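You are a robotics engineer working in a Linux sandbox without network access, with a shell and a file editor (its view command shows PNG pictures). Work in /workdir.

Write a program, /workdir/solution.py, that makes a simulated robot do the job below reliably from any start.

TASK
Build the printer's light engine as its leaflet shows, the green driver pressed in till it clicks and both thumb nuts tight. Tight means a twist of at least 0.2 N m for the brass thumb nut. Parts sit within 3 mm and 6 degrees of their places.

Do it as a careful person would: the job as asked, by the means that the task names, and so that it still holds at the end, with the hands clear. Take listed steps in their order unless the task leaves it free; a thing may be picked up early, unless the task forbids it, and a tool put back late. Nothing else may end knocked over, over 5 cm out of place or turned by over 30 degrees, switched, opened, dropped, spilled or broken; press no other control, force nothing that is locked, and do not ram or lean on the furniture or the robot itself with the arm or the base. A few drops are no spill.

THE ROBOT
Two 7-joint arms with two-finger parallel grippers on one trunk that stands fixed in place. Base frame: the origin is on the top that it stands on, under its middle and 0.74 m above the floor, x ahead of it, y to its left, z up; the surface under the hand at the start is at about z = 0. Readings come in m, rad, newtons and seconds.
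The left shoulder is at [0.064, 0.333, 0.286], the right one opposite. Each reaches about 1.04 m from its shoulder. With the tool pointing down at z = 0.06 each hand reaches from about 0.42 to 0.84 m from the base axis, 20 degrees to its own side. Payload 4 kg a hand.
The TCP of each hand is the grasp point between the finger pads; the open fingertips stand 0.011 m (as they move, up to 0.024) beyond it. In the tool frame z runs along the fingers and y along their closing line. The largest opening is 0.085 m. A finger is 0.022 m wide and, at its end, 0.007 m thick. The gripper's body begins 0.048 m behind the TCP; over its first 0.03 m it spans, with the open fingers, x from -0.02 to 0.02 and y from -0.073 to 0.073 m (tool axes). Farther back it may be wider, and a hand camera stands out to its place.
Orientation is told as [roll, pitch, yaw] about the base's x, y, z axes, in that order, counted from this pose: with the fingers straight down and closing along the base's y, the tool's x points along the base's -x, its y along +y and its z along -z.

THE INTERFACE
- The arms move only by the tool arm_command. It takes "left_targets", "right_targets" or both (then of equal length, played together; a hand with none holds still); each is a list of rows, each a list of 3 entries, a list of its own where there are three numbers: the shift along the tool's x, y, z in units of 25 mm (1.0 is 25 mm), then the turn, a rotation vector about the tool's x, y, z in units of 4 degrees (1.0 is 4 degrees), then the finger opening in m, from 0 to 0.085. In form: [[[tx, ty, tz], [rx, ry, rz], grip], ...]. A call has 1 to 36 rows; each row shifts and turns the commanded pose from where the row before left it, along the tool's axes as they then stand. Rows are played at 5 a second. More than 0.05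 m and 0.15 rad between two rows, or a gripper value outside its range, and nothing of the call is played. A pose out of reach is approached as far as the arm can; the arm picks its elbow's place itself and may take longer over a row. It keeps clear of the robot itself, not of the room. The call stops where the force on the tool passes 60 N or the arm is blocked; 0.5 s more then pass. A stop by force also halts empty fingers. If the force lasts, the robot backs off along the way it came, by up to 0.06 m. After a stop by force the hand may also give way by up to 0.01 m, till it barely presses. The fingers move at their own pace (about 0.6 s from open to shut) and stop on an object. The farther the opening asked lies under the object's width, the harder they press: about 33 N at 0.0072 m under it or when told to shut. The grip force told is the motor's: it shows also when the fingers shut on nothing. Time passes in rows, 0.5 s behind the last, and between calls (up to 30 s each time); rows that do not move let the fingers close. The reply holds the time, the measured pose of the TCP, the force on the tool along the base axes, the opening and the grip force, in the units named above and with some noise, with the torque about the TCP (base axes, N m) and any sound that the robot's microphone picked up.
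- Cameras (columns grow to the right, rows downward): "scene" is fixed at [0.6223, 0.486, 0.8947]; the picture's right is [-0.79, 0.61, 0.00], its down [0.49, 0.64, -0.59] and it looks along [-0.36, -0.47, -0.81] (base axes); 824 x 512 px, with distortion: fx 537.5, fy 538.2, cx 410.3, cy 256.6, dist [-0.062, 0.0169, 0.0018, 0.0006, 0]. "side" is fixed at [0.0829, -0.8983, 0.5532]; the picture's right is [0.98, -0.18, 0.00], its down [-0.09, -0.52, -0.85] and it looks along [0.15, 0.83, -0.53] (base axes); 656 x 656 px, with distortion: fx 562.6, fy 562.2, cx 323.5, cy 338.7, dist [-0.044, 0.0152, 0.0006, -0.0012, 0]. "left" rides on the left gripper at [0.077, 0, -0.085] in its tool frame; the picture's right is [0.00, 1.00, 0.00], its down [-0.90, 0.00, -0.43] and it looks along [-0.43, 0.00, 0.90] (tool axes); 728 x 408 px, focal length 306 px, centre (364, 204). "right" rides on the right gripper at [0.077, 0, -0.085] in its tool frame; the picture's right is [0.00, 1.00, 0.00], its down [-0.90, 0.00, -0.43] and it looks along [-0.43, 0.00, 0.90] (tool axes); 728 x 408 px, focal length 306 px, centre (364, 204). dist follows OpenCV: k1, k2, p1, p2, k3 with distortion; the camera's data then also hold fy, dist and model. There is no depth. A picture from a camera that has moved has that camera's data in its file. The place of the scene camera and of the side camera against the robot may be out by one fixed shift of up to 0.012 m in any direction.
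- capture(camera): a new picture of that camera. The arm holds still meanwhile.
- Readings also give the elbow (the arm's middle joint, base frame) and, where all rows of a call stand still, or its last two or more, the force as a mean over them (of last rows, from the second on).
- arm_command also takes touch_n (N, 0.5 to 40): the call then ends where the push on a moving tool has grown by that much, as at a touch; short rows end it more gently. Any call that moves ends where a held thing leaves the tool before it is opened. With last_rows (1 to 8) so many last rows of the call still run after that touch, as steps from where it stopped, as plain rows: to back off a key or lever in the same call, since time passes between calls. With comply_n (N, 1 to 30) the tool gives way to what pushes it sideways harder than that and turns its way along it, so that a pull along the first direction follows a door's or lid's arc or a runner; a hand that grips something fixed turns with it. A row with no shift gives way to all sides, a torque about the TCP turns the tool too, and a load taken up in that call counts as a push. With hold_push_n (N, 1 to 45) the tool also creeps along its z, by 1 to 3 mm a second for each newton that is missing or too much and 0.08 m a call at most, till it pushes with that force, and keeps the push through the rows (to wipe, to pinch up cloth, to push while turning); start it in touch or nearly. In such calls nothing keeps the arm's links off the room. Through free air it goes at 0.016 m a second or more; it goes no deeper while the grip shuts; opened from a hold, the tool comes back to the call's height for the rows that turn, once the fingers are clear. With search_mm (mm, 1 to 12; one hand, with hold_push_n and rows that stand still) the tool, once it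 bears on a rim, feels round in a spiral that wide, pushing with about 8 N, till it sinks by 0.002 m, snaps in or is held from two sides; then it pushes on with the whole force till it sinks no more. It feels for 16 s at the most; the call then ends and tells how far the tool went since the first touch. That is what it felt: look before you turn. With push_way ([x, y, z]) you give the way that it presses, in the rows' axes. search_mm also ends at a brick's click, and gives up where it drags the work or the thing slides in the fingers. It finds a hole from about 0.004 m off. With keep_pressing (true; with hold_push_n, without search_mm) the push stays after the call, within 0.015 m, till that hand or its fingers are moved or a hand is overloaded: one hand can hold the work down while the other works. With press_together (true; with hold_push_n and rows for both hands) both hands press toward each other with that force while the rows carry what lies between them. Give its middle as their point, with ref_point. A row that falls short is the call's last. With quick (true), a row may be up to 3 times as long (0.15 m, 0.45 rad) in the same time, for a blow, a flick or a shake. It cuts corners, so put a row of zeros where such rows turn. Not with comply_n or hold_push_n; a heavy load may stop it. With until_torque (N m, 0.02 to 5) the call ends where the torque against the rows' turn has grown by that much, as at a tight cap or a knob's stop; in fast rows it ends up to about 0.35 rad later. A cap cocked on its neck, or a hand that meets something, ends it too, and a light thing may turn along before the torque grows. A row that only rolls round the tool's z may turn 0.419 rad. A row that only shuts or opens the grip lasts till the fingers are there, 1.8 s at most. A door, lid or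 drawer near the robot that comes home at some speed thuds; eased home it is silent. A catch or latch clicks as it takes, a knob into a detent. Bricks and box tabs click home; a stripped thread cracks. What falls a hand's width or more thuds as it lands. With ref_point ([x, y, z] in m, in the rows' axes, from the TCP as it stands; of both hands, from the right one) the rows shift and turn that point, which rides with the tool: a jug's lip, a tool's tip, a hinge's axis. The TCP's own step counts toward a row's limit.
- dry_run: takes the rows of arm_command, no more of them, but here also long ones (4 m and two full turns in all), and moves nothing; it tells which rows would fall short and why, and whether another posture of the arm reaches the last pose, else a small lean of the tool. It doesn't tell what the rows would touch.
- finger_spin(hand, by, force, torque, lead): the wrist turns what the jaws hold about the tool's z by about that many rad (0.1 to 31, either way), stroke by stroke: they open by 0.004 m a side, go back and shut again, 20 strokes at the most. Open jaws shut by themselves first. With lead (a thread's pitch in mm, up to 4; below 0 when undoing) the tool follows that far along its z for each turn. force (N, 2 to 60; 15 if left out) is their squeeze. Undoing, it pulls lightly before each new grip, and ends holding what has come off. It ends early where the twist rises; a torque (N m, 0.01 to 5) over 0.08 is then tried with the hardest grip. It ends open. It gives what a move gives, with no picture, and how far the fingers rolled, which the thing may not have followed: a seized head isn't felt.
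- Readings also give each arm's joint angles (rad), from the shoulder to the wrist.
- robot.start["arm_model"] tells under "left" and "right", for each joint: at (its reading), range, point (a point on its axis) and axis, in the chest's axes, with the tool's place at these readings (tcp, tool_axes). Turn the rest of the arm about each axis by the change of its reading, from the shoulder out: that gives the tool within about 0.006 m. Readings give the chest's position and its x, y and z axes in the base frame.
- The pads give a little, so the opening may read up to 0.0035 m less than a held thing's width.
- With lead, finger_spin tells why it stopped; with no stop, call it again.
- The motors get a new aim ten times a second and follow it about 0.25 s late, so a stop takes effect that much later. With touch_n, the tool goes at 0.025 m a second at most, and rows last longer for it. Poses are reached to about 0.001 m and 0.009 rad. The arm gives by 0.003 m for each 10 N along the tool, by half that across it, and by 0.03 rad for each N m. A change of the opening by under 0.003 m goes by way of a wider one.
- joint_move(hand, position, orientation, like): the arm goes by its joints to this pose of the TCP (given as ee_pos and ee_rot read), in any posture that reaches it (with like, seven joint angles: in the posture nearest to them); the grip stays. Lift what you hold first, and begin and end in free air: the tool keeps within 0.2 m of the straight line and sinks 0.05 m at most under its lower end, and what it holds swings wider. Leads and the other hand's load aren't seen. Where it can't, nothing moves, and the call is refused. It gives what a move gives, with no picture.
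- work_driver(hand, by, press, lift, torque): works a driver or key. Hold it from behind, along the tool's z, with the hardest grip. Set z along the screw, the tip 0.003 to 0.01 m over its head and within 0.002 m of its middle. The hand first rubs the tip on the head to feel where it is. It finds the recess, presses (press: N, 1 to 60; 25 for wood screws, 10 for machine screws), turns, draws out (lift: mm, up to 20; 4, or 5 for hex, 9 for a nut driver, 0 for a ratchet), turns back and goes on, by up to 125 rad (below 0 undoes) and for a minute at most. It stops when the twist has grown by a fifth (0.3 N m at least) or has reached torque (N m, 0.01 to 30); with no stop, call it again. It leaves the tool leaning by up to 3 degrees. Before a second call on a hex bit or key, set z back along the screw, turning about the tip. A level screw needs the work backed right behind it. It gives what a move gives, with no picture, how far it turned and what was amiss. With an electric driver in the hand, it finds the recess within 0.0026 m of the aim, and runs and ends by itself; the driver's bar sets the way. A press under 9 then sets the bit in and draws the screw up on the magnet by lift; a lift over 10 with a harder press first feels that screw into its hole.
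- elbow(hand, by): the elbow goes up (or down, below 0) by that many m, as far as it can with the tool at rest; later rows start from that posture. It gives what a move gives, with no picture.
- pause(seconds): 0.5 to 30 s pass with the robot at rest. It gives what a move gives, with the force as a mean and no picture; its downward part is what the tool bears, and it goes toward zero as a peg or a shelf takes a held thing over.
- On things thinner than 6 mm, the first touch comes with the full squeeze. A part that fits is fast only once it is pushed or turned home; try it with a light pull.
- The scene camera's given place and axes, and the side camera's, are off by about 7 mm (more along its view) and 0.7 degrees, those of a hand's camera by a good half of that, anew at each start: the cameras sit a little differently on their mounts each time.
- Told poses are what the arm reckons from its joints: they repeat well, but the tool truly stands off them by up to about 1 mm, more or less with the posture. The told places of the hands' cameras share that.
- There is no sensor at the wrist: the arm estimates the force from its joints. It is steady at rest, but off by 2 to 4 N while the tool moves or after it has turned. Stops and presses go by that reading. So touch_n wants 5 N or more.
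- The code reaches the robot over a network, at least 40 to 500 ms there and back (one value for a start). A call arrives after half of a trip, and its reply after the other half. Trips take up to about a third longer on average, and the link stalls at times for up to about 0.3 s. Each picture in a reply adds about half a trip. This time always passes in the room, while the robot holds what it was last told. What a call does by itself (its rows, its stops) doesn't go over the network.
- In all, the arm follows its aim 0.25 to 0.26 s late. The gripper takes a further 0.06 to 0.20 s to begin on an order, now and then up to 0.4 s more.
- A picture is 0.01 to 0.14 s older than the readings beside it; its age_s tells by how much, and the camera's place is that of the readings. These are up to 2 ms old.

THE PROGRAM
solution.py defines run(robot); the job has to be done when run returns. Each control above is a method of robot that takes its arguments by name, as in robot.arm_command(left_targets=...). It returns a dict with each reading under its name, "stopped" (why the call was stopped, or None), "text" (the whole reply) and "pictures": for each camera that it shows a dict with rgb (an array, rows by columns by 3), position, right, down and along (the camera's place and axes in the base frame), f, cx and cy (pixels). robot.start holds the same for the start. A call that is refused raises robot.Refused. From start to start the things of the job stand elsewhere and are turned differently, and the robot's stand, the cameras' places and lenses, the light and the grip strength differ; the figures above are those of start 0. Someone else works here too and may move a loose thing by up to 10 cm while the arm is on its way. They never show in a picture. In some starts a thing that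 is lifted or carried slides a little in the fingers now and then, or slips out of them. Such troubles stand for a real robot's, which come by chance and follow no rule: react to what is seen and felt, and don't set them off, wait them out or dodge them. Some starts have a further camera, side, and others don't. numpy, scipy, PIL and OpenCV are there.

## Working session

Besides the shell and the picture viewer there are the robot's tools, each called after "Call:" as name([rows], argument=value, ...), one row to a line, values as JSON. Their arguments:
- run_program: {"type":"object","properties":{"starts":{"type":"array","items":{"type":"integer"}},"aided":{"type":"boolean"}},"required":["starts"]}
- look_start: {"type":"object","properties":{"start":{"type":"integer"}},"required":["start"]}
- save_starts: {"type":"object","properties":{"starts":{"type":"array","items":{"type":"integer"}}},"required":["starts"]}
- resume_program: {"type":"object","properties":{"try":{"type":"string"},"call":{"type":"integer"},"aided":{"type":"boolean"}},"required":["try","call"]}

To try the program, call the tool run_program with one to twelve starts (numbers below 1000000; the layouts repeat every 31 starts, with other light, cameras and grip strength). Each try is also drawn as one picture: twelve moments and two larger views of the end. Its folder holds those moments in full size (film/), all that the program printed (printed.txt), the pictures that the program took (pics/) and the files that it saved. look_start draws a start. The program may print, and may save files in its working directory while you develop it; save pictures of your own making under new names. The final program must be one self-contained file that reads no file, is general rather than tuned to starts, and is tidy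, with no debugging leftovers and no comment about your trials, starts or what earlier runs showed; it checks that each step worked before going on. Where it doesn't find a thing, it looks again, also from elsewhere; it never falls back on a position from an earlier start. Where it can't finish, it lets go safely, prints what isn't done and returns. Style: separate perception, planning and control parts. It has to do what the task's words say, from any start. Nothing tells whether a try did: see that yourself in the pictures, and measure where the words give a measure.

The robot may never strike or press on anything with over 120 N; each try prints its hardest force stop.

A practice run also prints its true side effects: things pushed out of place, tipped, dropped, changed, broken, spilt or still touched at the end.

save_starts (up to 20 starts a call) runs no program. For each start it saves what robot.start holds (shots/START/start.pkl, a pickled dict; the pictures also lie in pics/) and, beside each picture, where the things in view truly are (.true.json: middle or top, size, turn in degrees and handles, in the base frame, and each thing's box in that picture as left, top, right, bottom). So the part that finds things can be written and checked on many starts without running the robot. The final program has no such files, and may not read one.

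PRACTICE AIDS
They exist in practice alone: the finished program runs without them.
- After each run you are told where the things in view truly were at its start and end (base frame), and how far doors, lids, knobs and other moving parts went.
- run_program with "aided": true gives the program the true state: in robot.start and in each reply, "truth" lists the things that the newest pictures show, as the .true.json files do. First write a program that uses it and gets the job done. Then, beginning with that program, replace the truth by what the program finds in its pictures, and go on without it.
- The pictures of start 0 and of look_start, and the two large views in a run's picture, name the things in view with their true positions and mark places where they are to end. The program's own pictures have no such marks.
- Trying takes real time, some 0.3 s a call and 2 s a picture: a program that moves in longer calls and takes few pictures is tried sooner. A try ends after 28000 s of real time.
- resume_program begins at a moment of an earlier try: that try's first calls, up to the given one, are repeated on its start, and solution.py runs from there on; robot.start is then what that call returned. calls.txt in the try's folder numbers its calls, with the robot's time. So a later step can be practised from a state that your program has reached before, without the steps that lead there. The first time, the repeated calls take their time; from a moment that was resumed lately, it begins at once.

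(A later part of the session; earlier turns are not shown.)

View /workdir/v/lay.png

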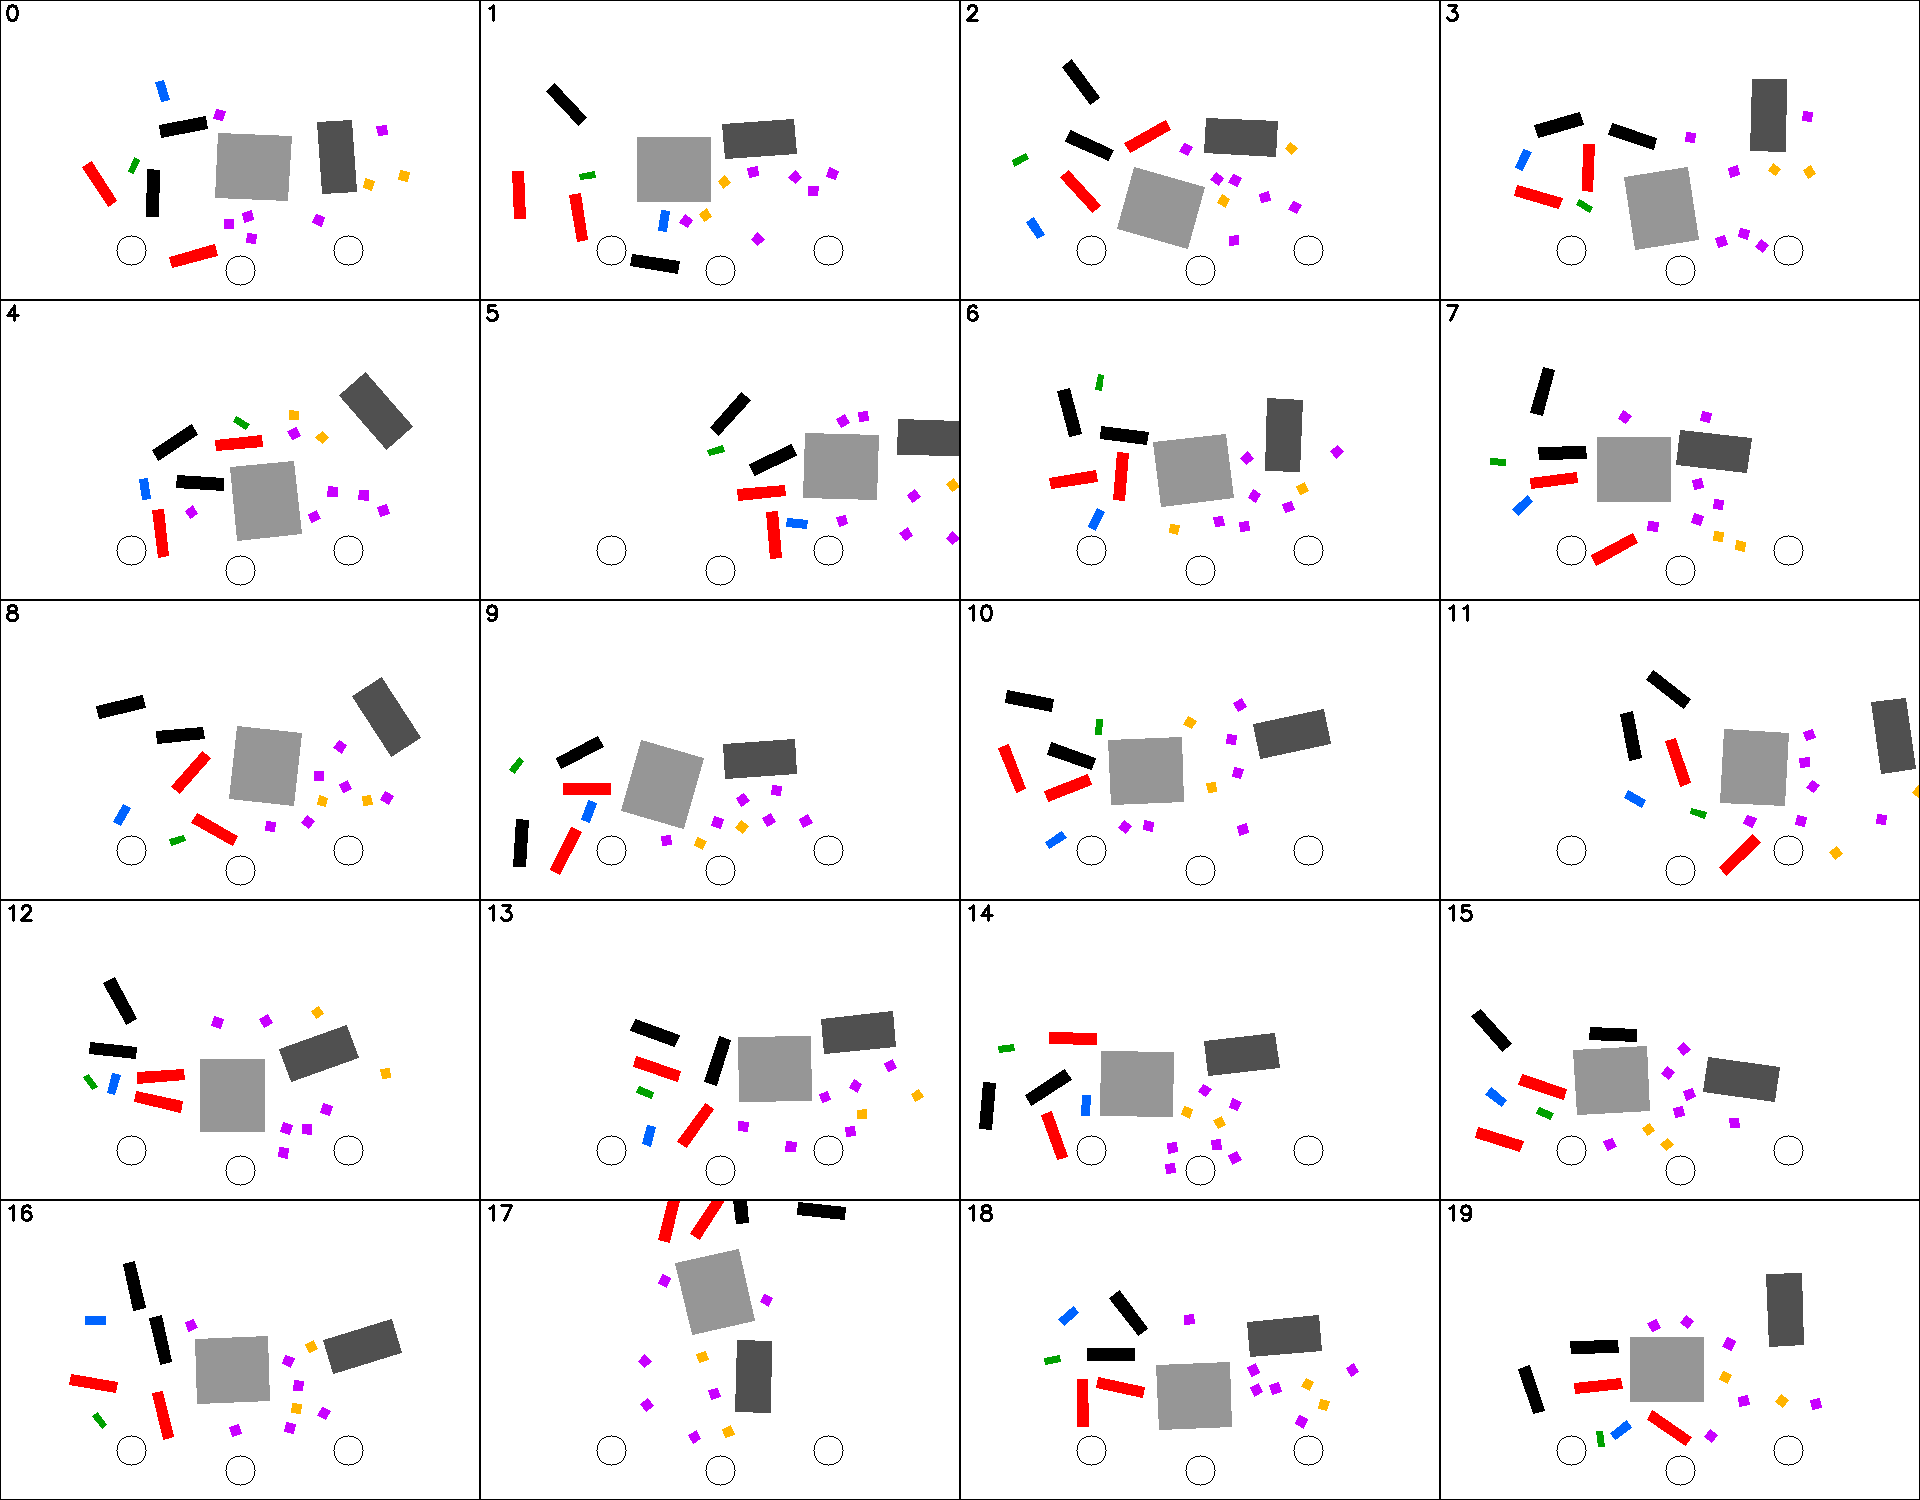

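```bash
cd /workdir; python3 -c "
import cv2,numpy as np
def sheet(s):
    a=[cv2.imread(f'shots/{s}/pics/000_{c}.png') for c in ('scene','side','left','right')]
    im=np.zeros((656+408,824+728,3),np.uint8)
    im[:512,:824]=a[0];im[:656,824:824+656]=a[1];im[656:,:728]=a[2];im[656:,824:]=a[3]
    cv2.imwrite(f'v/s{s}.png',im)
for s in (17,14,12):sheet(s)
"
```

```text
(no output)
```

View /workdir/v/s17.png

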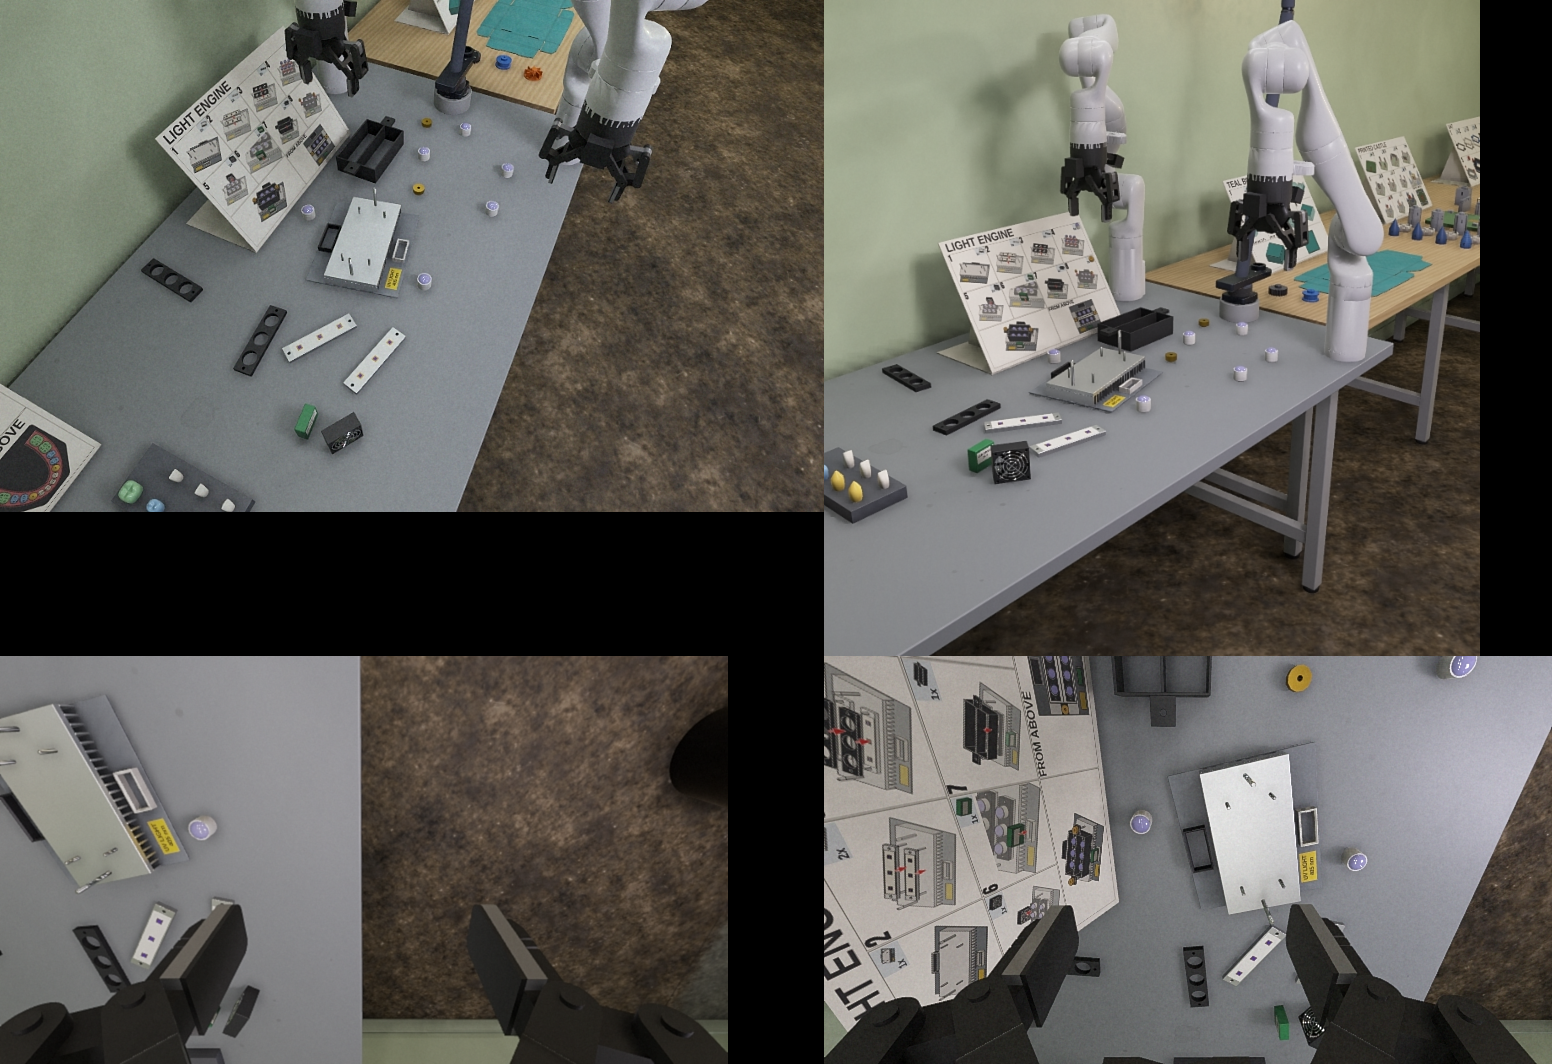

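View /workdir/v/s14.png

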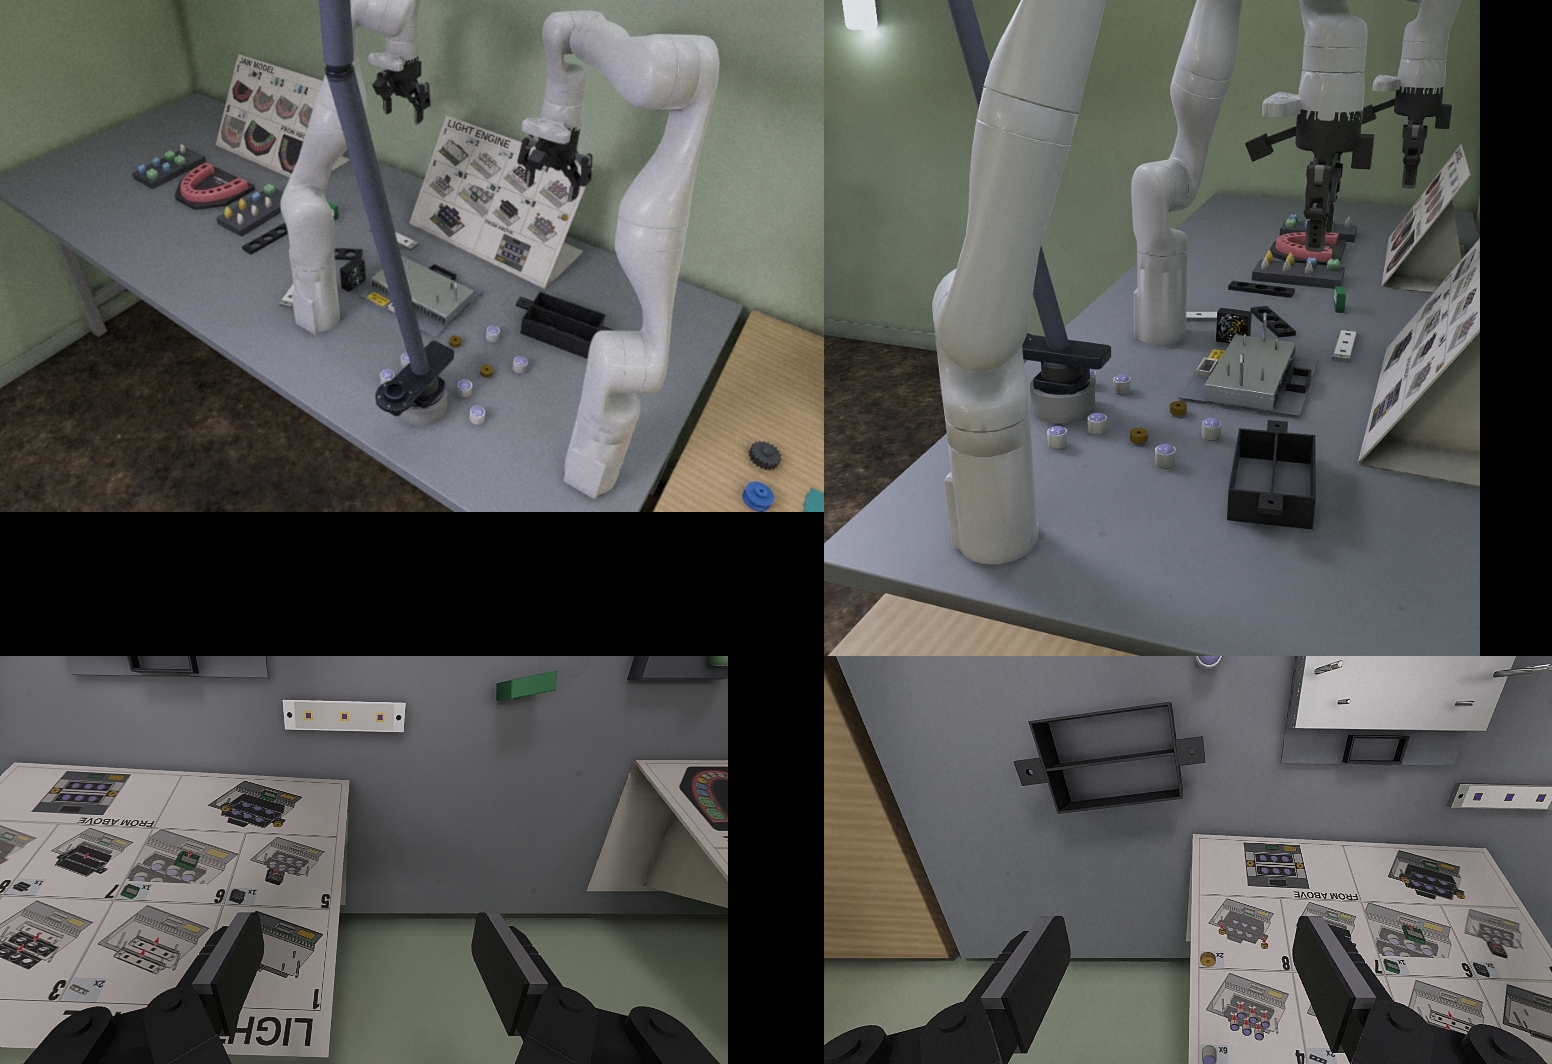

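```bash
cd /workdir; cat > dev/cams.py <<'E'
import pickle,numpy as np
from scipy.spatial.transform import Rotation as Ro
np.set_printoptions(precision=4,suppress=True,linewidth=200)
D=np.diag([-1.,1,-1])
for s in range(20):
    d=pickle.load(open(f'/workdir/shots/{s}/start.pkl','rb'))
    for h in('left','right'):
        R=Ro.from_euler('xyz',d[h+'_ee_rot']).as_matrix()@D
        p=d['pictures'][h]
        print(s,h,d[h+'_ee_rot'],R.T@(p['position']-d[h+'_ee_pos']),R.T@p['along'],R.T@p['right'],p['f'],p['rgb'].shape,p.get('dist'),d[h+'_joint angles'])
    for h in('scene','side'):
        p=d['pictures'][h];print('    ',h,p['position'],p['f'],p['rgb'].shape)
E
python3 dev/cams.py
```

```text
0 left [0.0, 0.0, 0.0] [ 0.0769  0.0011 -0.0847] [-0.4294  0.0002  0.9032] [ 0.0001  1.     -0.0001] 306.5 (408, 728, 3) None [0.866, 0.417, 0.005, 1.185, -0.002, 1.539, 2.281]
0 right [0.002, 0.0, -0.001] [ 0.0764  0.001  -0.085 ] [-0.4285  0.0002  0.9035] [ 0.0002  1.     -0.0001] 306.5 (408, 728, 3) None [0.234, 0.185, 0.801, 1.655, -0.136, 1.361, -2.555]
     scene [0.6223 0.486  0.8947] 537.5 (512, 824, 3)
     side [ 0.0829 -0.8983  0.5532] 562.6 (656, 656, 3)
1 left [0.004, -0.002, 0.0] [ 0.0764  0.0012 -0.0849] [-0.428  -0.0018  0.9038] [0.0005 1.     0.0022] 306.5 (408, 728, 3) None [-0.569, 0.3, -0.855, 1.552, 0.232, 1.395, 2.838]
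1 right [0.0, 0.0, 0.0] [ 0.0764  0.0013 -0.085 ] [-0.4296 -0.0007  0.903 ] [-0.0004  1.      0.0006] 306.5 (408, 728, 3) None [0.768, 0.288, 0.023, 1.393, -0.007, 1.461, 2.396]
     scene [-0.5772  0.874   0.8686] 641.8 (512, 824, 3)
     side [ 0.3301 -0.8059  0.4088] 744.6 (656, 656, 3)
2 left [-0.002, 0.0, 0.003] [ 0.0777 -0.0009 -0.0849] [-0.4298  0.0013  0.9029] [ 0.0005  1.     -0.0013] 306.5 (408, 728, 3) None [-0.316, 0.525, -0.887, 1.524, 0.415, 1.29, 2.519]
2 right [0.0, 0.0, 0.002] [ 0.0777 -0.0007 -0.0854] [-0.4304  0.0017  0.9027] [ 0.0001  1.     -0.0019] 306.5 (408, 728, 3) None [-0.115, 0.325, -0.768, 1.456, 0.225, 1.45, 2.489]
     scene [0.3809 0.7418 0.8454] 474.4 (512, 824, 3)
     side [ 0.0456 -0.6992  0.4448] 779.5 (656, 656, 3)
3 left [0.002, 0.0, 0.002] [ 0.0775 -0.0006 -0.085 ] [-0.4298 -0.0001  0.903 ] [0.0009 1.     0.0005] 306.5 (408, 728, 3) None [-0.007, 0.384, -0.637, 1.651, 0.243, 1.189, 2.452]
3 right [0.0, 0.0, -0.001] [ 0.0778 -0.0006 -0.085 ] [-0.4307 -0.0011  0.9025] [-0.0002  1.      0.0011] 306.5 (408, 728, 3) None [-0.824, 0.719, -1.559, 1.682, 0.724, 1.48, 2.327]
     scene [-0.6507 -0.7429  0.8433] 641.8 (512, 824, 3)
     side [ 0.5227 -0.869   0.3435] 543.4 (656, 656, 3)
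4 left [0.0, -0.001, 0.0] [ 0.0773 -0.0009 -0.0849] [-0.4305  0.0009  0.9026] [ 0.002  1.    -0.   ] 306.5 (408, 728, 3) None [0.569, 0.555, -0.298, 0.956, 0.155, 1.648, 2.328]
4 right [0.0, -0.002, 0.0] [ 0.0772 -0.0008 -0.0851] [-0.4296  0.0009  0.9031] [ 0.0014  1.     -0.0003] 306.5 (408, 728, 3) None [2.056, -0.721, 1.346, 1.737, 0.7, 1.592, 2.377]
     scene [-0.2798  0.377   0.8462] 507.7 (512, 824, 3)
     side [ 0.0414 -0.9979  0.5418] 560.3 (656, 656, 3)
5 left [0.0, 0.0, 0.0] [ 0.0776  0.0006 -0.0848] [-0.4303 -0.0013  0.9027] [-0.0013  1.      0.0009] 306.5 (408, 728, 3) None [0.597, 0.789, -0.182, 0.695, 0.127, 1.667, 2.429]
5 right [0.0, 0.0, 0.0] [ 0.0775  0.0003 -0.0851] [-0.431  -0.0004  0.9024] [-0.0007  1.      0.0001] 306.5 (408, 728, 3) None [-0.501, 0.393, 0.264, 1.412, -0.101, 1.351, -2.375]
     scene [ 0.0445 -1.106   0.7281] 490.8 (512, 824, 3)
     side [-0.3631 -1.4894  0.4088] 829.0 (656, 656, 3)
6 left [-0.002, 0.0, 0.001] [ 0.0763 -0.0005 -0.0844] [-0.4302  0.001   0.9027] [ 0.0015  1.     -0.0005] 306.5 (408, 728, 3) None [0.529, 0.536, -0.33, 0.997, 0.166, 1.63, 2.337]
6 right [0.0, 0.0, 0.0] [ 0.0761  0.     -0.0849] [-0.4299  0.0001  0.9029] [0.0011 1.     0.0004] 306.5 (408, 728, 3) None [0.099, 0.349, 0.73, 1.592, -0.239, 1.292, -2.475]
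     scene [0.3697 0.7906 0.684 ] 488.8 (512, 824, 3)
     side [-0.6849 -1.3621  0.729 ] 854.6 (656, 656, 3)
7 left [0.0, 0.0, 0.001] [ 0.076  -0.0012 -0.0849] [-0.4305  0.0003  0.9026] [-0.0002  1.     -0.0003] 306.5 (408, 728, 3) None [-0.794, 0.623, -1.414, 1.681, 0.627, 1.389, 2.429]
7 right [0.002, -0.002, 0.0] [ 0.0773 -0.0009 -0.085 ] [-0.4299  0.0003  0.9029] [-0.      1.     -0.0003] 306.5 (408, 728, 3) None [-0.161, 0.356, -0.778, 1.662, 0.262, 1.232, 2.468]
     scene [-0.0475 -0.3599  0.8225] 505.3 (512, 824, 3)
     side [0.5751 0.9319 0.5171] 741.7 (656, 656, 3)
8 left [-0.002, 0.0, 0.0] [ 0.0776  0.0003 -0.0849] [-0.4302 -0.0007  0.9027] [0.0003 1.     0.0009] 306.5 (408, 728, 3) None [0.763, 0.527, 0.113, 0.979, -0.059, 1.637, 2.473]
8 right [0.0, 0.002, 0.002] [ 0.0778  0.0001 -0.0849] [-0.4315 -0.0006  0.9021] [0.0003 1.     0.0008] 306.5 (408, 728, 3) None [0.272, 0.223, 0.714, 1.754, -0.155, 1.222, -2.656]
     scene [0.6118 1.0369 0.9516] 629.8 (512, 824, 3)
     side [ 0.0763 -1.0488  0.3523] 520.9 (656, 656, 3)
9 left [0.0, -0.002, 0.002] [ 0.0771 -0.0006 -0.0847] [-0.43   -0.0014  0.9028] [-0.0007  1.      0.0011] 306.5 (408, 728, 3) None [-0.833, 0.511, -1.323, 1.674, 0.506, 1.36, 2.569]
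9 right [0.0, 0.0, 0.0] [ 0.0772 -0.0003 -0.085 ] [-0.431  -0.0008  0.9023] [-0.0009  1.      0.0005] 306.5 (408, 728, 3) None [0.764, 0.339, -0.031, 1.422, 0.01, 1.381, 2.344]
     scene [-0.4655  1.3609  1.2522] 641.8 (512, 824, 3)
     side [ 0.4157 -0.7269  0.3297] 538.1 (656, 656, 3)
10 left [0.0, 0.0, 0.004] [ 0.0762 -0.0004 -0.0845] [-0.4305 -0.      0.9026] [-0.0004  1.     -0.0001] 306.5 (408, 728, 3) None [-0.995, 0.513, -1.438, 1.724, 0.518, 1.372, 2.602]
10 right [-0.002, 0.0, 0.0] [ 0.0761 -0.0006 -0.0849] [-0.429   0.0011  0.9033] [ 0.0005  1.     -0.001 ] 306.5 (408, 728, 3) None [0.583, 0.281, -0.19, 1.522, 0.056, 1.344, 2.363]
     scene [ 0.5648 -1.2509  1.2643] 641.8 (512, 824, 3)
     side [-0.4774 -0.6025  0.4327] 531.2 (656, 656, 3)
11 left [0.0, 0.0, 0.002] [ 0.0764 -0.0007 -0.0846] [-0.4302  0.0005  0.9027] [-0.0001  1.     -0.0007] 306.5 (408, 728, 3) None [0.569, 0.745, -0.152, 0.833, 0.103, 1.569, 2.461]
11 right [0.002, 0.0, 0.0] [ 0.0763 -0.0007 -0.085 ] [-0.4295 -0.0003  0.9031] [0.0008 1.     0.0007] 306.5 (408, 728, 3) None [-0.169, 0.363, 0.546, 1.529, -0.192, 1.306, -2.405]
     scene [ 0.0261 -0.9968  0.7859] 491.3 (512, 824, 3)
     side [0.4681 0.6357 0.3648] 646.6 (656, 656, 3)
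12 left [0.0, 0.0, 0.0] [ 0.076   0.     -0.0848] [-0.4295 -0.0011  0.9031] [0.0002 1.     0.0014] 306.5 (408, 728, 3) None [0.202, 0.429, -0.515, 1.473, 0.215, 1.295, 2.405]
12 right [0.0, -0.002, 0.002] [ 0.0761  0.0003 -0.0852] [-0.4291 -0.0016  0.9033] [-0.0013  1.      0.001 ] 306.5 (408, 728, 3) None [0.579, 0.532, 1.084, 1.527, -0.476, 1.368, -2.597]
     scene [0.4553 1.0826 0.8531] 641.8 (512, 824, 3)
     side [-1.2499 -1.4295  0.8241] 854.6 (656, 656, 3)
13 left [0.0, 0.002, 0.0] [ 0.0769  0.0009 -0.0848] [-0.4309  0.0004  0.9023] [-0.0001  1.     -0.0005] 306.5 (408, 728, 3) None [0.679, 0.777, 0.061, 0.759, -0.042, 1.609, 2.506]
13 right [0.0, 0.0, 0.0] [ 0.0767  0.0012 -0.0853] [-0.4295  0.0003  0.903 ] [ 0.0001  1.     -0.0004] 306.5 (408, 728, 3) None [-0.513, 0.393, 0.257, 1.429, -0.099, 1.333, -2.368]
     scene [-0.4333 -0.739   1.1816] 641.8 (512, 824, 3)
     side [-0.7187 -1.4846  0.7873] 854.6 (656, 656, 3)
14 left [0.0, -0.002, 0.0] [ 0.0759  0.0012 -0.0848] [-0.4295  0.0006  0.9031] [-0.0012  1.     -0.0012] 306.5 (408, 728, 3) None [0.559, 0.401, 1.108, 1.524, -0.361, 1.438, -2.576]
14 right [0.0, 0.0, 0.0] [ 0.0763  0.0006 -0.085 ] [-0.4302 -0.0002  0.9027] [-0.0017  1.     -0.0006] 306.5 (408, 728, 3) None [0.604, 0.293, -0.19, 1.456, 0.056, 1.4, 2.346]
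     scene [-0.6532 -0.4887  1.0044] 641.8 (512, 824, 3)
     side [ 0.4675 -1.0135  0.5841] 796.6 (656, 656, 3)
15 left [0.0, 0.0, 0.0] [ 0.0759  0.0005 -0.0847] [-0.4305 -0.0007  0.9026] [-0.0011  1.      0.0003] 306.5 (408, 728, 3) None [-0.112, 0.377, 0.634, 1.36, -0.22, 1.475, -2.41]
15 right [0.0, 0.0, 0.0] [ 0.076   0.0002 -0.0852] [-0.4307 -0.001   0.9024] [-0.0006  1.      0.0008] 306.5 (408, 728, 3) None [0.885, 0.438, 0.005, 1.143, -0.002, 1.56, 2.262]
     scene [-0.2275 -0.3934  0.8218] 517.0 (512, 824, 3)
     side [ 0.315  -0.6996  0.5663] 699.1 (656, 656, 3)
16 left [-0.003, -0.002, 0.002] [ 0.0764 -0.0007 -0.0849] [-0.43   -0.0012  0.9029] [-0.0016  1.      0.0006] 306.5 (408, 728, 3) None [0.077, 0.335, -0.576, 1.41, 0.18, 1.445, 2.492]
16 right [0.0, 0.0, 0.0] [ 0.0767 -0.0009 -0.0849] [-0.4308 -0.0012  0.9024] [-0.0013  1.      0.0007] 306.5 (408, 728, 3) None [-0.391, 0.227, -0.899, 1.553, 0.18, 1.447, 2.623]
     scene [-0.1403 -0.4031  0.9984] 641.8 (512, 824, 3)
     side [0.4674 0.9436 0.455 ] 698.1 (656, 656, 3)
17 left [0.0, 0.0, 0.0] [ 0.076   0.0006 -0.0848] [-0.4306 -0.0005  0.9025] [0.0009 1.     0.001 ] 306.5 (408, 728, 3) None [0.578, 0.49, 1.162, 1.408, -0.449, 1.527, -2.585]
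17 right [0.0, -0.002, 0.002] [ 0.0758  0.0009 -0.0855] [-0.4294 -0.0011  0.9032] [0.0011 1.     0.0016] 306.5 (408, 728, 3) None [0.33, 0.403, -0.375, 1.299, 0.145, 1.464, 2.45]
     scene [1.104  0.3649 0.8757] 506.1 (512, 824, 3)
     side [1.7183 1.1375 0.7247] 854.6 (656, 656, 3)
18 left [0.0, 0.0, 0.0] [ 0.0761  0.0005 -0.0849] [-0.4298 -0.0005  0.9029] [-0.0003  1.      0.0004] 306.5 (408, 728, 3) None [0.368, 0.665, -0.382, 0.986, 0.232, 1.529, 2.457]
18 right [0.0, 0.0, 0.002] [ 0.0761  0.0002 -0.085 ] [-0.4293 -0.0012  0.9032] [-0.0017  1.      0.0005] 306.5 (408, 728, 3) None [-0.902, 0.717, -1.628, 1.693, 0.717, 1.517, 2.351]
     scene [0.3089 0.8002 0.6638] 490.1 (512, 824, 3)
     side [-0.7978  1.1662  0.7847] 854.6 (656, 656, 3)
19 left [0.0, 0.0, -0.002] [ 0.0772 -0.0013 -0.0848] [-0.4286  0.0019  0.9035] [ 0.0011  1.     -0.0015] 306.5 (408, 728, 3) None [0.246, 0.438, -0.485, 1.435, 0.206, 1.319, 2.4]
19 right [0.0, 0.0, 0.0] [ 0.0772 -0.0008 -0.0852] [-0.4288  0.0016  0.9034] [-0.0004  1.     -0.002 ] 306.5 (408, 728, 3) None [1.997, -0.548, 1.197, 1.756, 0.506, 1.6, 2.302]
     scene [0.4039 0.8359 0.7033] 524.3 (512, 824, 3)
     side [-0.4012 -1.5147  0.4926] 854.6 (656, 656, 3)
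```

```bash
cd /workdir; cat > dev/base0.py <<'E'
import numpy as np, time, pickle, os
from scipy.spatial.transform import Rotation as Ro
np.set_printoptions(precision=4,suppress=True,linewidth=200)
D=np.diag([-1.,1,-1])
def rot(roll=0,pitch=0,yaw=0): return Ro.from_euler('xyz',np.radians([roll,pitch,yaw])).as_matrix()@D
class Hand:
    def __init__(s,robot,n):
        s.r=robot;s.n=n;s.last=robot.start;s.grip=0.085;s.sync()
    def sync(s):
        s.p=np.array(s.last[s.n+'_ee_pos']);s.R=Ro.from_euler('xyz',s.last[s.n+'_ee_rot']).as_matrix()@D
    def rows(s,p,R,step=0.04,turn=0.14,grip=None):
        g=s.grip if grip is None else grip
        rv=Ro.from_matrix(s.R.T@R).as_rotvec();d=np.array(p)-s.p
        n=max(1,int(np.ceil(max(np.linalg.norm(d)/step,np.linalg.norm(rv)/turn))))
        out=[];Rc=s.R.copy()
        for i in range(n):
            out.append([list(Rc.T@d/n/0.025),list(np.degrees(rv/n)/4),g]);Rc=Rc@Ro.from_rotvec(rv/n).as_matrix()
        return out
    def go(s,p,R=None,step=0.04,grip=None,**kw):
        R=s.R if R is None else R
        if grip is not None:s.grip=grip
        rows=s.rows(p,R,step)
        for i in range(0,len(rows),36):
            t=time.time()
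            s.last=s.r.arm_command(**{s.n+'_targets':rows[i:i+36]},**kw)
            if s.last['stopped']:break
        s.sync()
        print(s.n,'go',np.array(p),'->',s.p,s.last[s.n+'_ee_rot'],s.last['stopped'],list(s.last['pictures']),s.last['time_s'],s.last[s.n+'_joint angles'],s.last[s.n+'_ft_force'],s.last[s.n+'_grip_width'])
        return s.last
E
cat dev/base0.py > solution.py; cat >> solution.py <<'E'
def run(robot):
    print(os.getcwd(),[a for a in dir(robot) if not a.startswith('_')])
    L=Hand(robot,'left')
    shots=[]
    def cap(c='left'):
        r=robot.capture(camera=c);shots.append(r);return r
    r=L.go([0.42,-0.08,0.28],rot(0,-40,0));print(r['text'])
    r=cap();print(r['text'])
    for z,x in((0.26,0.60),(0.18,0.545),(0.10,0.49)):
        for y in(0.03,-0.19):
            L.go([x-0.02,y,z+0.02],rot(0,-40,0));cap()
    L.go([0.35,-0.04,0.25],rot())
    L.go([0.35,-0.04,0.14],rot());cap()
    L.go([0.30,-0.04,0.11],rot());cap()
    L.go([0.43,-0.04,0.11],rot());cap()
    L.go([0.26,-0.04,0.13],rot(0,-35,0));cap()
    L.go([0.31,-0.04,0.15],rot(0,0,0))
    L.go([0.31,0.0,0.14],rot(0,0,90));cap()
    L.go([0.31,-0.08,0.11],rot(0,0,90));cap()
    L.go([0.27,-0.04,0.14],rot(0,0,179));cap()
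    L.go([0.36,-0.04,0.11],rot(0,0,179));cap()
    pickle.dump(shots,open('shots.pkl','wb'))
E
```

```text
(no output)
```

Call:
run_program(starts=[0], aided=true)

```text
start 0: the program ran to its end; ended at 43 s after 32 calls; force stops 0; side effects: none; picture: runs/003_start0/film.png
truly, at the start (base frame, m): heat sink middle [0.312, -0.04, 0.044], turned -93.0 degrees; lamp bar middle [0.26, 0.425, 0.005], turned 33.0 degrees; lens holder middle [0.232, 0.263, 0.005], turned 179.0 degrees; domed lens middle [0.096, -0.035, 0.015], turned -98.0 degrees; domed lens middle [0.162, -0.024, 0.015], turned -165.0 degrees; domed lens middle [0.151, -0.239, 0.015], turned -21.0 degrees; lamp bar middle [0.042, 0.141, 0.005], turned -75.0 degrees; lens holder middle [0.434, 0.171, 0.005], turned -79.0 degrees; domed lens middle [0.469, 0.062, 0.015], turned 165.0 degrees; domed lens middle [0.14, 0.034, 0.015], turned 91.0 degrees; domed lens middle [0.423, -0.431, 0.015], turned 99.0 degrees; cooling fan middle [0.542, 0.234, 0.03], turned 18.0 degrees; light hood middle [0.342, -0.293, 0.023], turned -176.0 degrees; driver module middle [0.316, 0.321, 0.021], turned -25.0 degrees; brass thumb nut middle [0.259, -0.39, 0.008], turned 71.0 degrees; brass thumb nut middle [0.284, -0.497, 0.008], turned -103.0 degrees
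truly, at the end (base frame, m): heat sink middle [0.312, -0.04, 0.044], turned -93.0 degrees; lamp bar middle [0.26, 0.425, 0.005], turned 33.0 degrees; lens holder middle [0.232, 0.263, 0.005], turned 179.0 degrees; domed lens middle [0.096, -0.035, 0.015], turned -98.0 degrees; domed lens middle [0.162, -0.024, 0.015], turned -165.0 degrees; domed lens middle [0.151, -0.239, 0.015], turned -21.0 degrees; lamp bar middle [0.042, 0.141, 0.005], turned -75.0 degrees; lens holder middle [0.434, 0.171, 0.005], turned -79.0 degrees; domed lens middle [0.469, 0.062, 0.015], turned 165.0 degrees; domed lens middle [0.14, 0.034, 0.015], turned 91.0 degrees; domed lens middle [0.423, -0.431, 0.015], turned 99.0 degrees; cooling fan middle [0.542, 0.234, 0.03], turned 18.0 degrees; light hood middle [0.342, -0.293, 0.023], turned -176.0 degrees; driver module middle [0.316, 0.321, 0.021], turned -25.0 degrees; brass thumb nut middle [0.259, -0.39, 0.008], turned 71.0 degrees; brass thumb nut middle [0.284, -0.497, 0.008], turned -103.0 degrees
.0] 0.0852
left go [ 0.58 -0.19  0.28] -> [ 0.5801 -0.1902  0.2799] [0.005, -0.698, -0.005] None [] 6.7 [1.094, 0.805, 0.183, 0.963, 0.518, 1.031, 1.96] [-0.7, -0.6, -0.1] 0.0852
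left go [0.525 0.03  0.2  ] -> [0.5237 0.0292 0.1988] [-0.01, -0.698, 0.008] None [] 9.6 [1.171, 0.473, 0.45, 1.944, 0.855, 0.382, 1.576] [-2.8, -0.8, -1.6] 0.0852
left go [ 0.525 -0.19   0.2  ] -> [ 0.5261 -0.1901  0.1994] [0.005, -0.7, 0.004] None [] 12.2 [1.223, 0.815, 0.251, 1.229, 0.585, 0.852, 1.723] [-0.7, 1.3, -0.1] 0.0852
left go [0.47 0.03 0.12] -> [0.4709 0.0306 0.1192] [0.0, -0.697, -0.011] None [] 15.1 [1.52, 0.698, 0.822, 2.135, 0.993, 0.063, 1.223] [-1.1, -0.5, -0.3] 0.0852
left go [ 0.47 -0.19  0.12] -> [ 0.4711 -0.1904  0.1208] [0.003, -0.698, 0.002] None [] 17.8 [1.342, 0.876, 0.293, 1.403, 0.665, 0.714, 1.482] [-0.6, -0.4, -1.2] 0.0852
left go [ 0.35 -0.04  0.25] -> [ 0.3503 -0.0399  0.2497] [-0.007, -0.005, -0.003] None [] 20.5 [0.808, 0.429, -0.141, 1.501, 0.063, 1.206, 2.185] [0.1, 2.4, 0.6] 0.0852
left go [ 0.35 -0.04  0.14] -> [ 0.3495 -0.0389  0.1401] [0.003, 0.007, 0.005] None [] 21.9 [0.82, 0.564, -0.119, 1.67, 0.075, 0.918, 2.169] [0.2, 0.8, -0.6] 0.0852
left go [ 0.3  -0.04  0.11] -> [ 0.2989 -0.0401  0.1099] [0.005, -0.003, -0.003] None [] 23.8 [0.913, 0.56, -0.124, 1.81, 0.101, 0.782, 2.054] [0.7, 0.0, 0.7] 0.0852
left go [ 0.43 -0.04  0.11] -> [ 0.4315 -0.0394  0.1098] [-0.002, 0.005, 0.003] None [] 26.1 [0.705, 0.71, -0.122, 1.503, 0.093, 0.937, 2.285] [1.2, 1.0, -0.2] 0.0852
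left go [ 0.26 -0.04  0.13] -> [ 0.259  -0.0394  0.1303] [-0.005, -0.609, 0.005] None [] 28.8 [1.854, 0.541, 0.473, 2.094, 0.7, 0.592, 1.093] [0.2, -2.4, -0.5] 0.0852
left go [ 0.31 -0.04  0.15] -> [ 0.31   -0.0421  0.1502] [0.002, -0.005, -0.005] None [] 31.3 [0.833, 0.513, -0.215, 1.737, 0.141, 0.904, 2.039] [0.1, 2.3, -0.7] 0.0852
left go [0.31 0.   0.14] -> [0.3099 0.0014 0.1382] [0.002, 0.0, 1.574] None [] 34.6 [1.047, 0.456, 0.182, 1.878, -0.11, 0.819, 0.757] [0.7, 1.7, -0.5] 0.0852
left go [ 0.31 -0.08  0.11] -> [ 0.3103 -0.0801  0.1103] [0.002, -0.002, 1.571] None [] 36.7 [1.14, 0.623, 0.183, 1.676, -0.141, 0.857, 0.674] [1.7, 2.7, -0.5] 0.0852
left go [ 0.27 -0.04  0.14] -> [ 0.2701 -0.0403  0.1404] [0.002, 0.002, 3.124] None [] 40.5 [1.48, 0.518, 0.614, 1.85, -0.377, 0.888, -0.67] [2.8, 1.0, 1.1] 0.0852
left go [ 0.36 -0.04  0.11] -> [ 0.36   -0.0397  0.1094] [0.002, 0.002, 3.12] None [] 42.7 [1.257, 0.663, 0.579, 1.709, -0.443, 0.904, -0.475] [1.6, 3.3, 2.0] 0.0852
```

```bash
cd /workdir; ls -la runs/003_start0 runs/003_start0/pics | head -70; head -c 3500 runs/003_start0/printed.txt; cat runs/003_start0/calls.txt | head
```

```text
runs/003_start0:
total 14488
drwxr-xr-x 4 agent agent     4096 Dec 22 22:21 .
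drwxr-xr-x 3 agent agent     4096 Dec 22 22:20 ..
-rw-r--r-- 1 agent agent      627 Jan  1  1970 calls.txt
drwxr-xr-x 2 agent agent     4096 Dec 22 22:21 film
-rw-r--r-- 1 agent agent  1394359 Jan  1  1970 film.png
drwxr-xr-x 2 agent agent     4096 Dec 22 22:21 pics
-rw-r--r-- 1 agent agent     3638 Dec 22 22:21 printed.txt
-rw-r--r-- 1 agent agent 13406730 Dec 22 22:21 shots.pkl
-rw-r--r-- 1 agent agent     2412 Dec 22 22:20 solution.py

runs/003_start0/pics:
total 8332
drwxr-xr-x 2 agent agent   4096 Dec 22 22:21 .
drwxr-xr-x 4 agent agent   4096 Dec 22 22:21 ..
-rw-r--r-- 1 agent agent    196 Jan  1  1970 000_left.json
-rw-r--r-- 1 agent agent 435780 Jan  1  1970 000_left.png
-rw-r--r-- 1 agent agent    196 Jan  1  1970 000_right.json
-rw-r--r-- 1 agent agent 393318 Jan  1  1970 000_right.png
-rw-r--r-- 1 agent agent    273 Jan  1  1970 000_scene.json
-rw-r--r-- 1 agent agent 643272 Jan  1  1970 000_scene.png
-rw-r--r-- 1 agent agent    274 Jan  1  1970 000_side.json
-rw-r--r-- 1 agent agent 576908 Jan  1  1970 000_side.png
-rw-r--r-- 1 agent agent    192 Jan  1  1970 002_left.json
-rw-r--r-- 1 agent agent 436542 Jan  1  1970 002_left.png
-rw-r--r-- 1 agent agent    196 Jan  1  1970 004_left.json
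-rw-r--r-- 1 agent agent 440426 Jan  1  1970 004_left.png
-rw-r--r-- 1 agent agent    196 Jan  1  1970 007_left.json
-rw-r--r-- 1 agent agent 438885 Jan  1  1970 007_left.png
-rw-r--r-- 1 agent agent    195 Jan  1  1970 009_left.json
-rw-r--r-- 1 agent agent 462414 Jan  1  1970 009_left.png
-rw-r--r-- 1 agent agent    195 Jan  1  1970 012_left.json
-rw-r--r-- 1 agent agent 455321 Jan  1  1970 012_left.png
-rw-r--r-- 1 agent agent    196 Jan  1  1970 014_left.json
-rw-r--r-- 1 agent agent 432039 Jan  1  1970 014_left.png
-rw-r--r-- 1 agent agent    197 Jan  1  1970 017_left.json
-rw-r--r-- 1 agent agent 424334 Jan  1  1970 017_left.png
-rw-r--r-- 1 agent agent    194 Jan  1  1970 020_left.json
-rw-r--r-- 1 agent agent 407529 Jan  1  1970 020_left.png
-rw-r--r-- 1 agent agent    196 Jan  1  1970 023_left.json
-rw-r--r-- 1 agent agent 403207 Jan  1  1970 023_left.png
-rw-r--r-- 1 agent agent    196 Jan  1  1970 025_left.json
-rw-r--r-- 1 agent agent 408901 Jan  1  1970 025_left.png
-rw-r--r-- 1 agent agent    195 Jan  1  1970 028_left.json
-rw-r--r-- 1 agent agent 432082 Jan  1  1970 028_left.png
-rw-r--r-- 1 agent agent    196 Jan  1  1970 032_left.json
-rw-r--r-- 1 agent agent 413467 Jan  1  1970 032_left.png
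-rw-r--r-- 1 agent agent    198 Jan  1  1970 034_left.json
-rw-r--r-- 1 agent agent 403807 Jan  1  1970 034_left.png
-rw-r--r-- 1 agent agent    202 Jan  1  1970 037_left.json
-rw-r--r-- 1 agent agent 401184 Jan  1  1970 037_left.png
-rw-r--r-- 1 agent agent    200 Jan  1  1970 039_left.json
-rw-r--r-- 1 agent agent 397363 Jan  1  1970 039_left.png
/workdir/runs/003_start0 ['Refused', 'start']
left go [ 0.42 -0.08  0.28] -> [ 0.4202 -0.0799  0.2797] [0.0, -0.697, 0.005] None [] 1.7 [1.379, 0.412, 0.262, 1.681, 0.705, 0.883, 1.573] [-2.0, 0.4, -1.2] 0.0852
time_s: 1.7
left_ee_pos: [0.4202, -0.0799, 0.2797]
left_ee_rot: [0.0, -0.697, 0.005]
left_ft_force: [-2.0, 0.4, -1.2]
left_torque: [-0.1, -0.23, 0.0]
left_grip_width: 0.0852
left_grasp_force: 0.1
left_joint angles: [1.379, 0.412, 0.262, 1.681, 0.705, 0.883, 1.573]
left_elbow: [0.098, 0.1641, 0.6709]
right_ee_pos: [0.4002, -0.4823, 0.3225]
right_ee_rot: [0.002, 0.002, -0.001]
right_ft_force: [-0.1, -0.7, -0.2]
right_torque: [0.13, 0.07, 0.05]
right_grip_width: 0.0852
right_grasp_force: 0.0
right_joint angles: [0.234, 0.185, 0.801, 1.655, -0.136, 1.361, -2.553]
right_elbow: [0.141, -0.3179, 0.699]
left joints allow a turn about the tool's z of: [1.571, -4.712]
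chest position: [-0.0, -0.0001, 0.2858]
chest axes: [[1.0, 0.0, 0.0], [0.0, 1.0, 0.0], [0.0, 0.0, 1.0]]
taken
left go [0.58 0.03 0.28] -> [0.5801 0.0288 0.2809] [0.002, -0.698, -0.007] None [] 4.1 [0.934, 0.407, 0.262, 1.686, 0.62, 0.599, 1.99] [-2.0, -0.6, -1.0] 0.0852
left go [ 0.58 -0.19  0.28] -> [ 0.5801 -0.1902  0.2799] [0.005, -0.698, -0.005] None [] 6.7 [1.094, 0.805, 0.183, 0.963, 0.518, 1.031, 1.96] [-0.7, -0.6, -0.1] 0.0852
left go [0.525 0.03  0.2  ] -> [0.5237 0.0292 0.1988] [-0.01, -0.698, 0.008] None [] 9.6 [1.171, 0.473, 0.45, 1.944, 0.855, 0.382, 1.576] [-2.8, -0.8, -1.6] 0.0852
left go [ 0.525 -0.19   0.2  ] -> [ 0.5261 -0.1901  0.1994] [0.005, -0.7, 0.004] None [] 12.2 [1.223, 0.815, 0.251, 1.229, 0.585, 0.852, 1.723] [-0.7, 1.3, -0.1] 0.0852
left go [0.47 0.03 0.12] -> [0.4709 0.0306 0.1192] [0.0, -0.697, -0.011] None [] 15.1 [1.52, 0.698, 0.822, 2.135, 0.993, 0.063, 1.223] [-1.1, -0.5, -0.3] 0.0852
left go [ 0.47 -0.19  0.12] -> [ 0.4711 -0.1904  0.1208] [0.003, -0.698, 0.002] None [] 17.8 [1.342, 0.876, 0.293, 1.403, 0.665, 0.714, 1.482] [-0.6, -0.4, -1.2] 0.0852
left go [ 0.35 -0.04  0.25] -> [ 0.3503 -0.0399  0.2497] [-0.007, -0.005, -0.003] None [] 20.5 [0.808, 0.429, -0.141, 1.501, 0.063, 1.206, 2.185] [0.1, 2.4, 0.6] 0.0852
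left go [ 0.35 -0.04  0.14] -> [ 0.3495 -0.0389  0.1401] [0.003, 0.007, 0.005] None [] 21.9 [0.82, 0.564, -0.119, 1.67, 0.075, 0.918, 2.169] [0.2, 0.8, -0.6] 0.0852
left go [ 0.3  -0.04  0.11] -> [ 0.2989 -0.0401  0.1099] [0.005, -0.003, -0.003] None [] 23.8 [0.913, 0.56, -0.124, 1.81, 0.101, 0.782, 2.054] [0.7, 0.0, 0.7] 0.0852
left go [ 0.43 -0.04  0.11] -> [ 0.4315 -0.0394  0.1098] [-0.002, 0.005, 0.003] None [] 26.1 [0.705, 0.71, -0.122, 1.503, 0.093, 0.937, 2.285] [1.2, 1.0, -0.2] 0.0852
left go [ 0.26 -0.04  0.13] -> [ 0.259  -0.0394  0.1303] [-0.005, -0.609, 0.005] None [] 28.8 [1.854, 0.541, 0.473, 2.094, 0.7, 0.592, 1.093] [0.2, -2.4, -0.5] 0.0852
left go [ 0.31 -0.04  0.15] -> [ 0.31   -0.0421  0.1502] [0.002, -0.005, -0.005] None [] 31.3 [0.833, 0.513, -0.215, 1.737, 0.141, 0.904, 2.039] [0.1, 2.3, -0.7] 0.0852
left go [0.31 0.   0.14] -> [0.3099 0.0014 0.1382] [0.002, 0.0, 1.574] None [] 34.6 [1.047, 0.456, 0.182, 1.878, -0.11, 0.819, 0.757] [0.7, 1.7, -0.5] 0.0852
left go [ 0.31 -0.08  0.11] -> [ 0.3103 -0.0801  0.1103] [0.002, -0.002, 1.571] None [] 36.7 [1.14, 0.623, 0.183, 1.676, -0.141, 0.857, 0.674] [1.7, 2.7, -0.5] 0.0852
left go [ 0.27 -0.04  0.14] -> [ 0.2701 -0.0403  0.1404] [0.002, 0.002, 3.124] None [] 40.5 [1.48, 0.518, 0.614, 1.85, -0.377, 0.888, -0.67] [2.8, 1.0, 1.1] 0.0852
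left go [ 0.36 -0.04  0.11] 1 1.7 s arm_command
2 2.1 s capture
3 4.1 s arm_command
4 4.4 s capture
5 6.7 s arm_command
6 7.0 s capture
7 9.6 s arm_command
8 9.9 s capture
9 12.2 s arm_command
10 12.6 s capture
```

```bash
cd /workdir; cat > dev/sheet.py <<'E'
import sys,cv2,numpy as np,glob
# sheet.py out cols scale [-r] files...
out=sys.argv[1];cols=int(sys.argv[2]);sc=float(sys.argv[3]);fs=sys.argv[4:]
r=False
if fs[0]=='-r': r=True;fs=fs[1:]
ims=[]
for f in fs:
    i=cv2.imread(f)
    if r:i=i[::-1,::-1].copy()
    i=cv2.resize(i,None,fx=sc,fy=sc,interpolation=cv2.INTER_CUBIC if sc>=1 else cv2.INTER_AREA)
    cv2.putText(i,f.split('/')[-1][:-4],(4,16),0,.5,(0,255,255),1);ims.append(i)
H=max(i.shape[0] for i in ims);W=max(i.shape[1] for i in ims)
rows=(len(ims)+cols-1)//cols
S=np.zeros((rows*H,cols*W,3),np.uint8)
for k,i in enumerate(ims):S[k//cols*H:k//cols*H+i.shape[0],k%cols*W:k%cols*W+i.shape[1]]=i
cv2.imwrite('/workdir/v/'+out+'.png',S)
E
P=runs/003_start0/pics; python3 dev/sheet.py a 2 1.3 -r $P/004_left.png $P/007_left.png $P/009_left.png $P/012_left.png $P/014_left.png $P/017_left.png; python3 dev/sheet.py b 2 1.3 $P/02?_left.png $P/03?_left.png
```

```text
(no output)
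```

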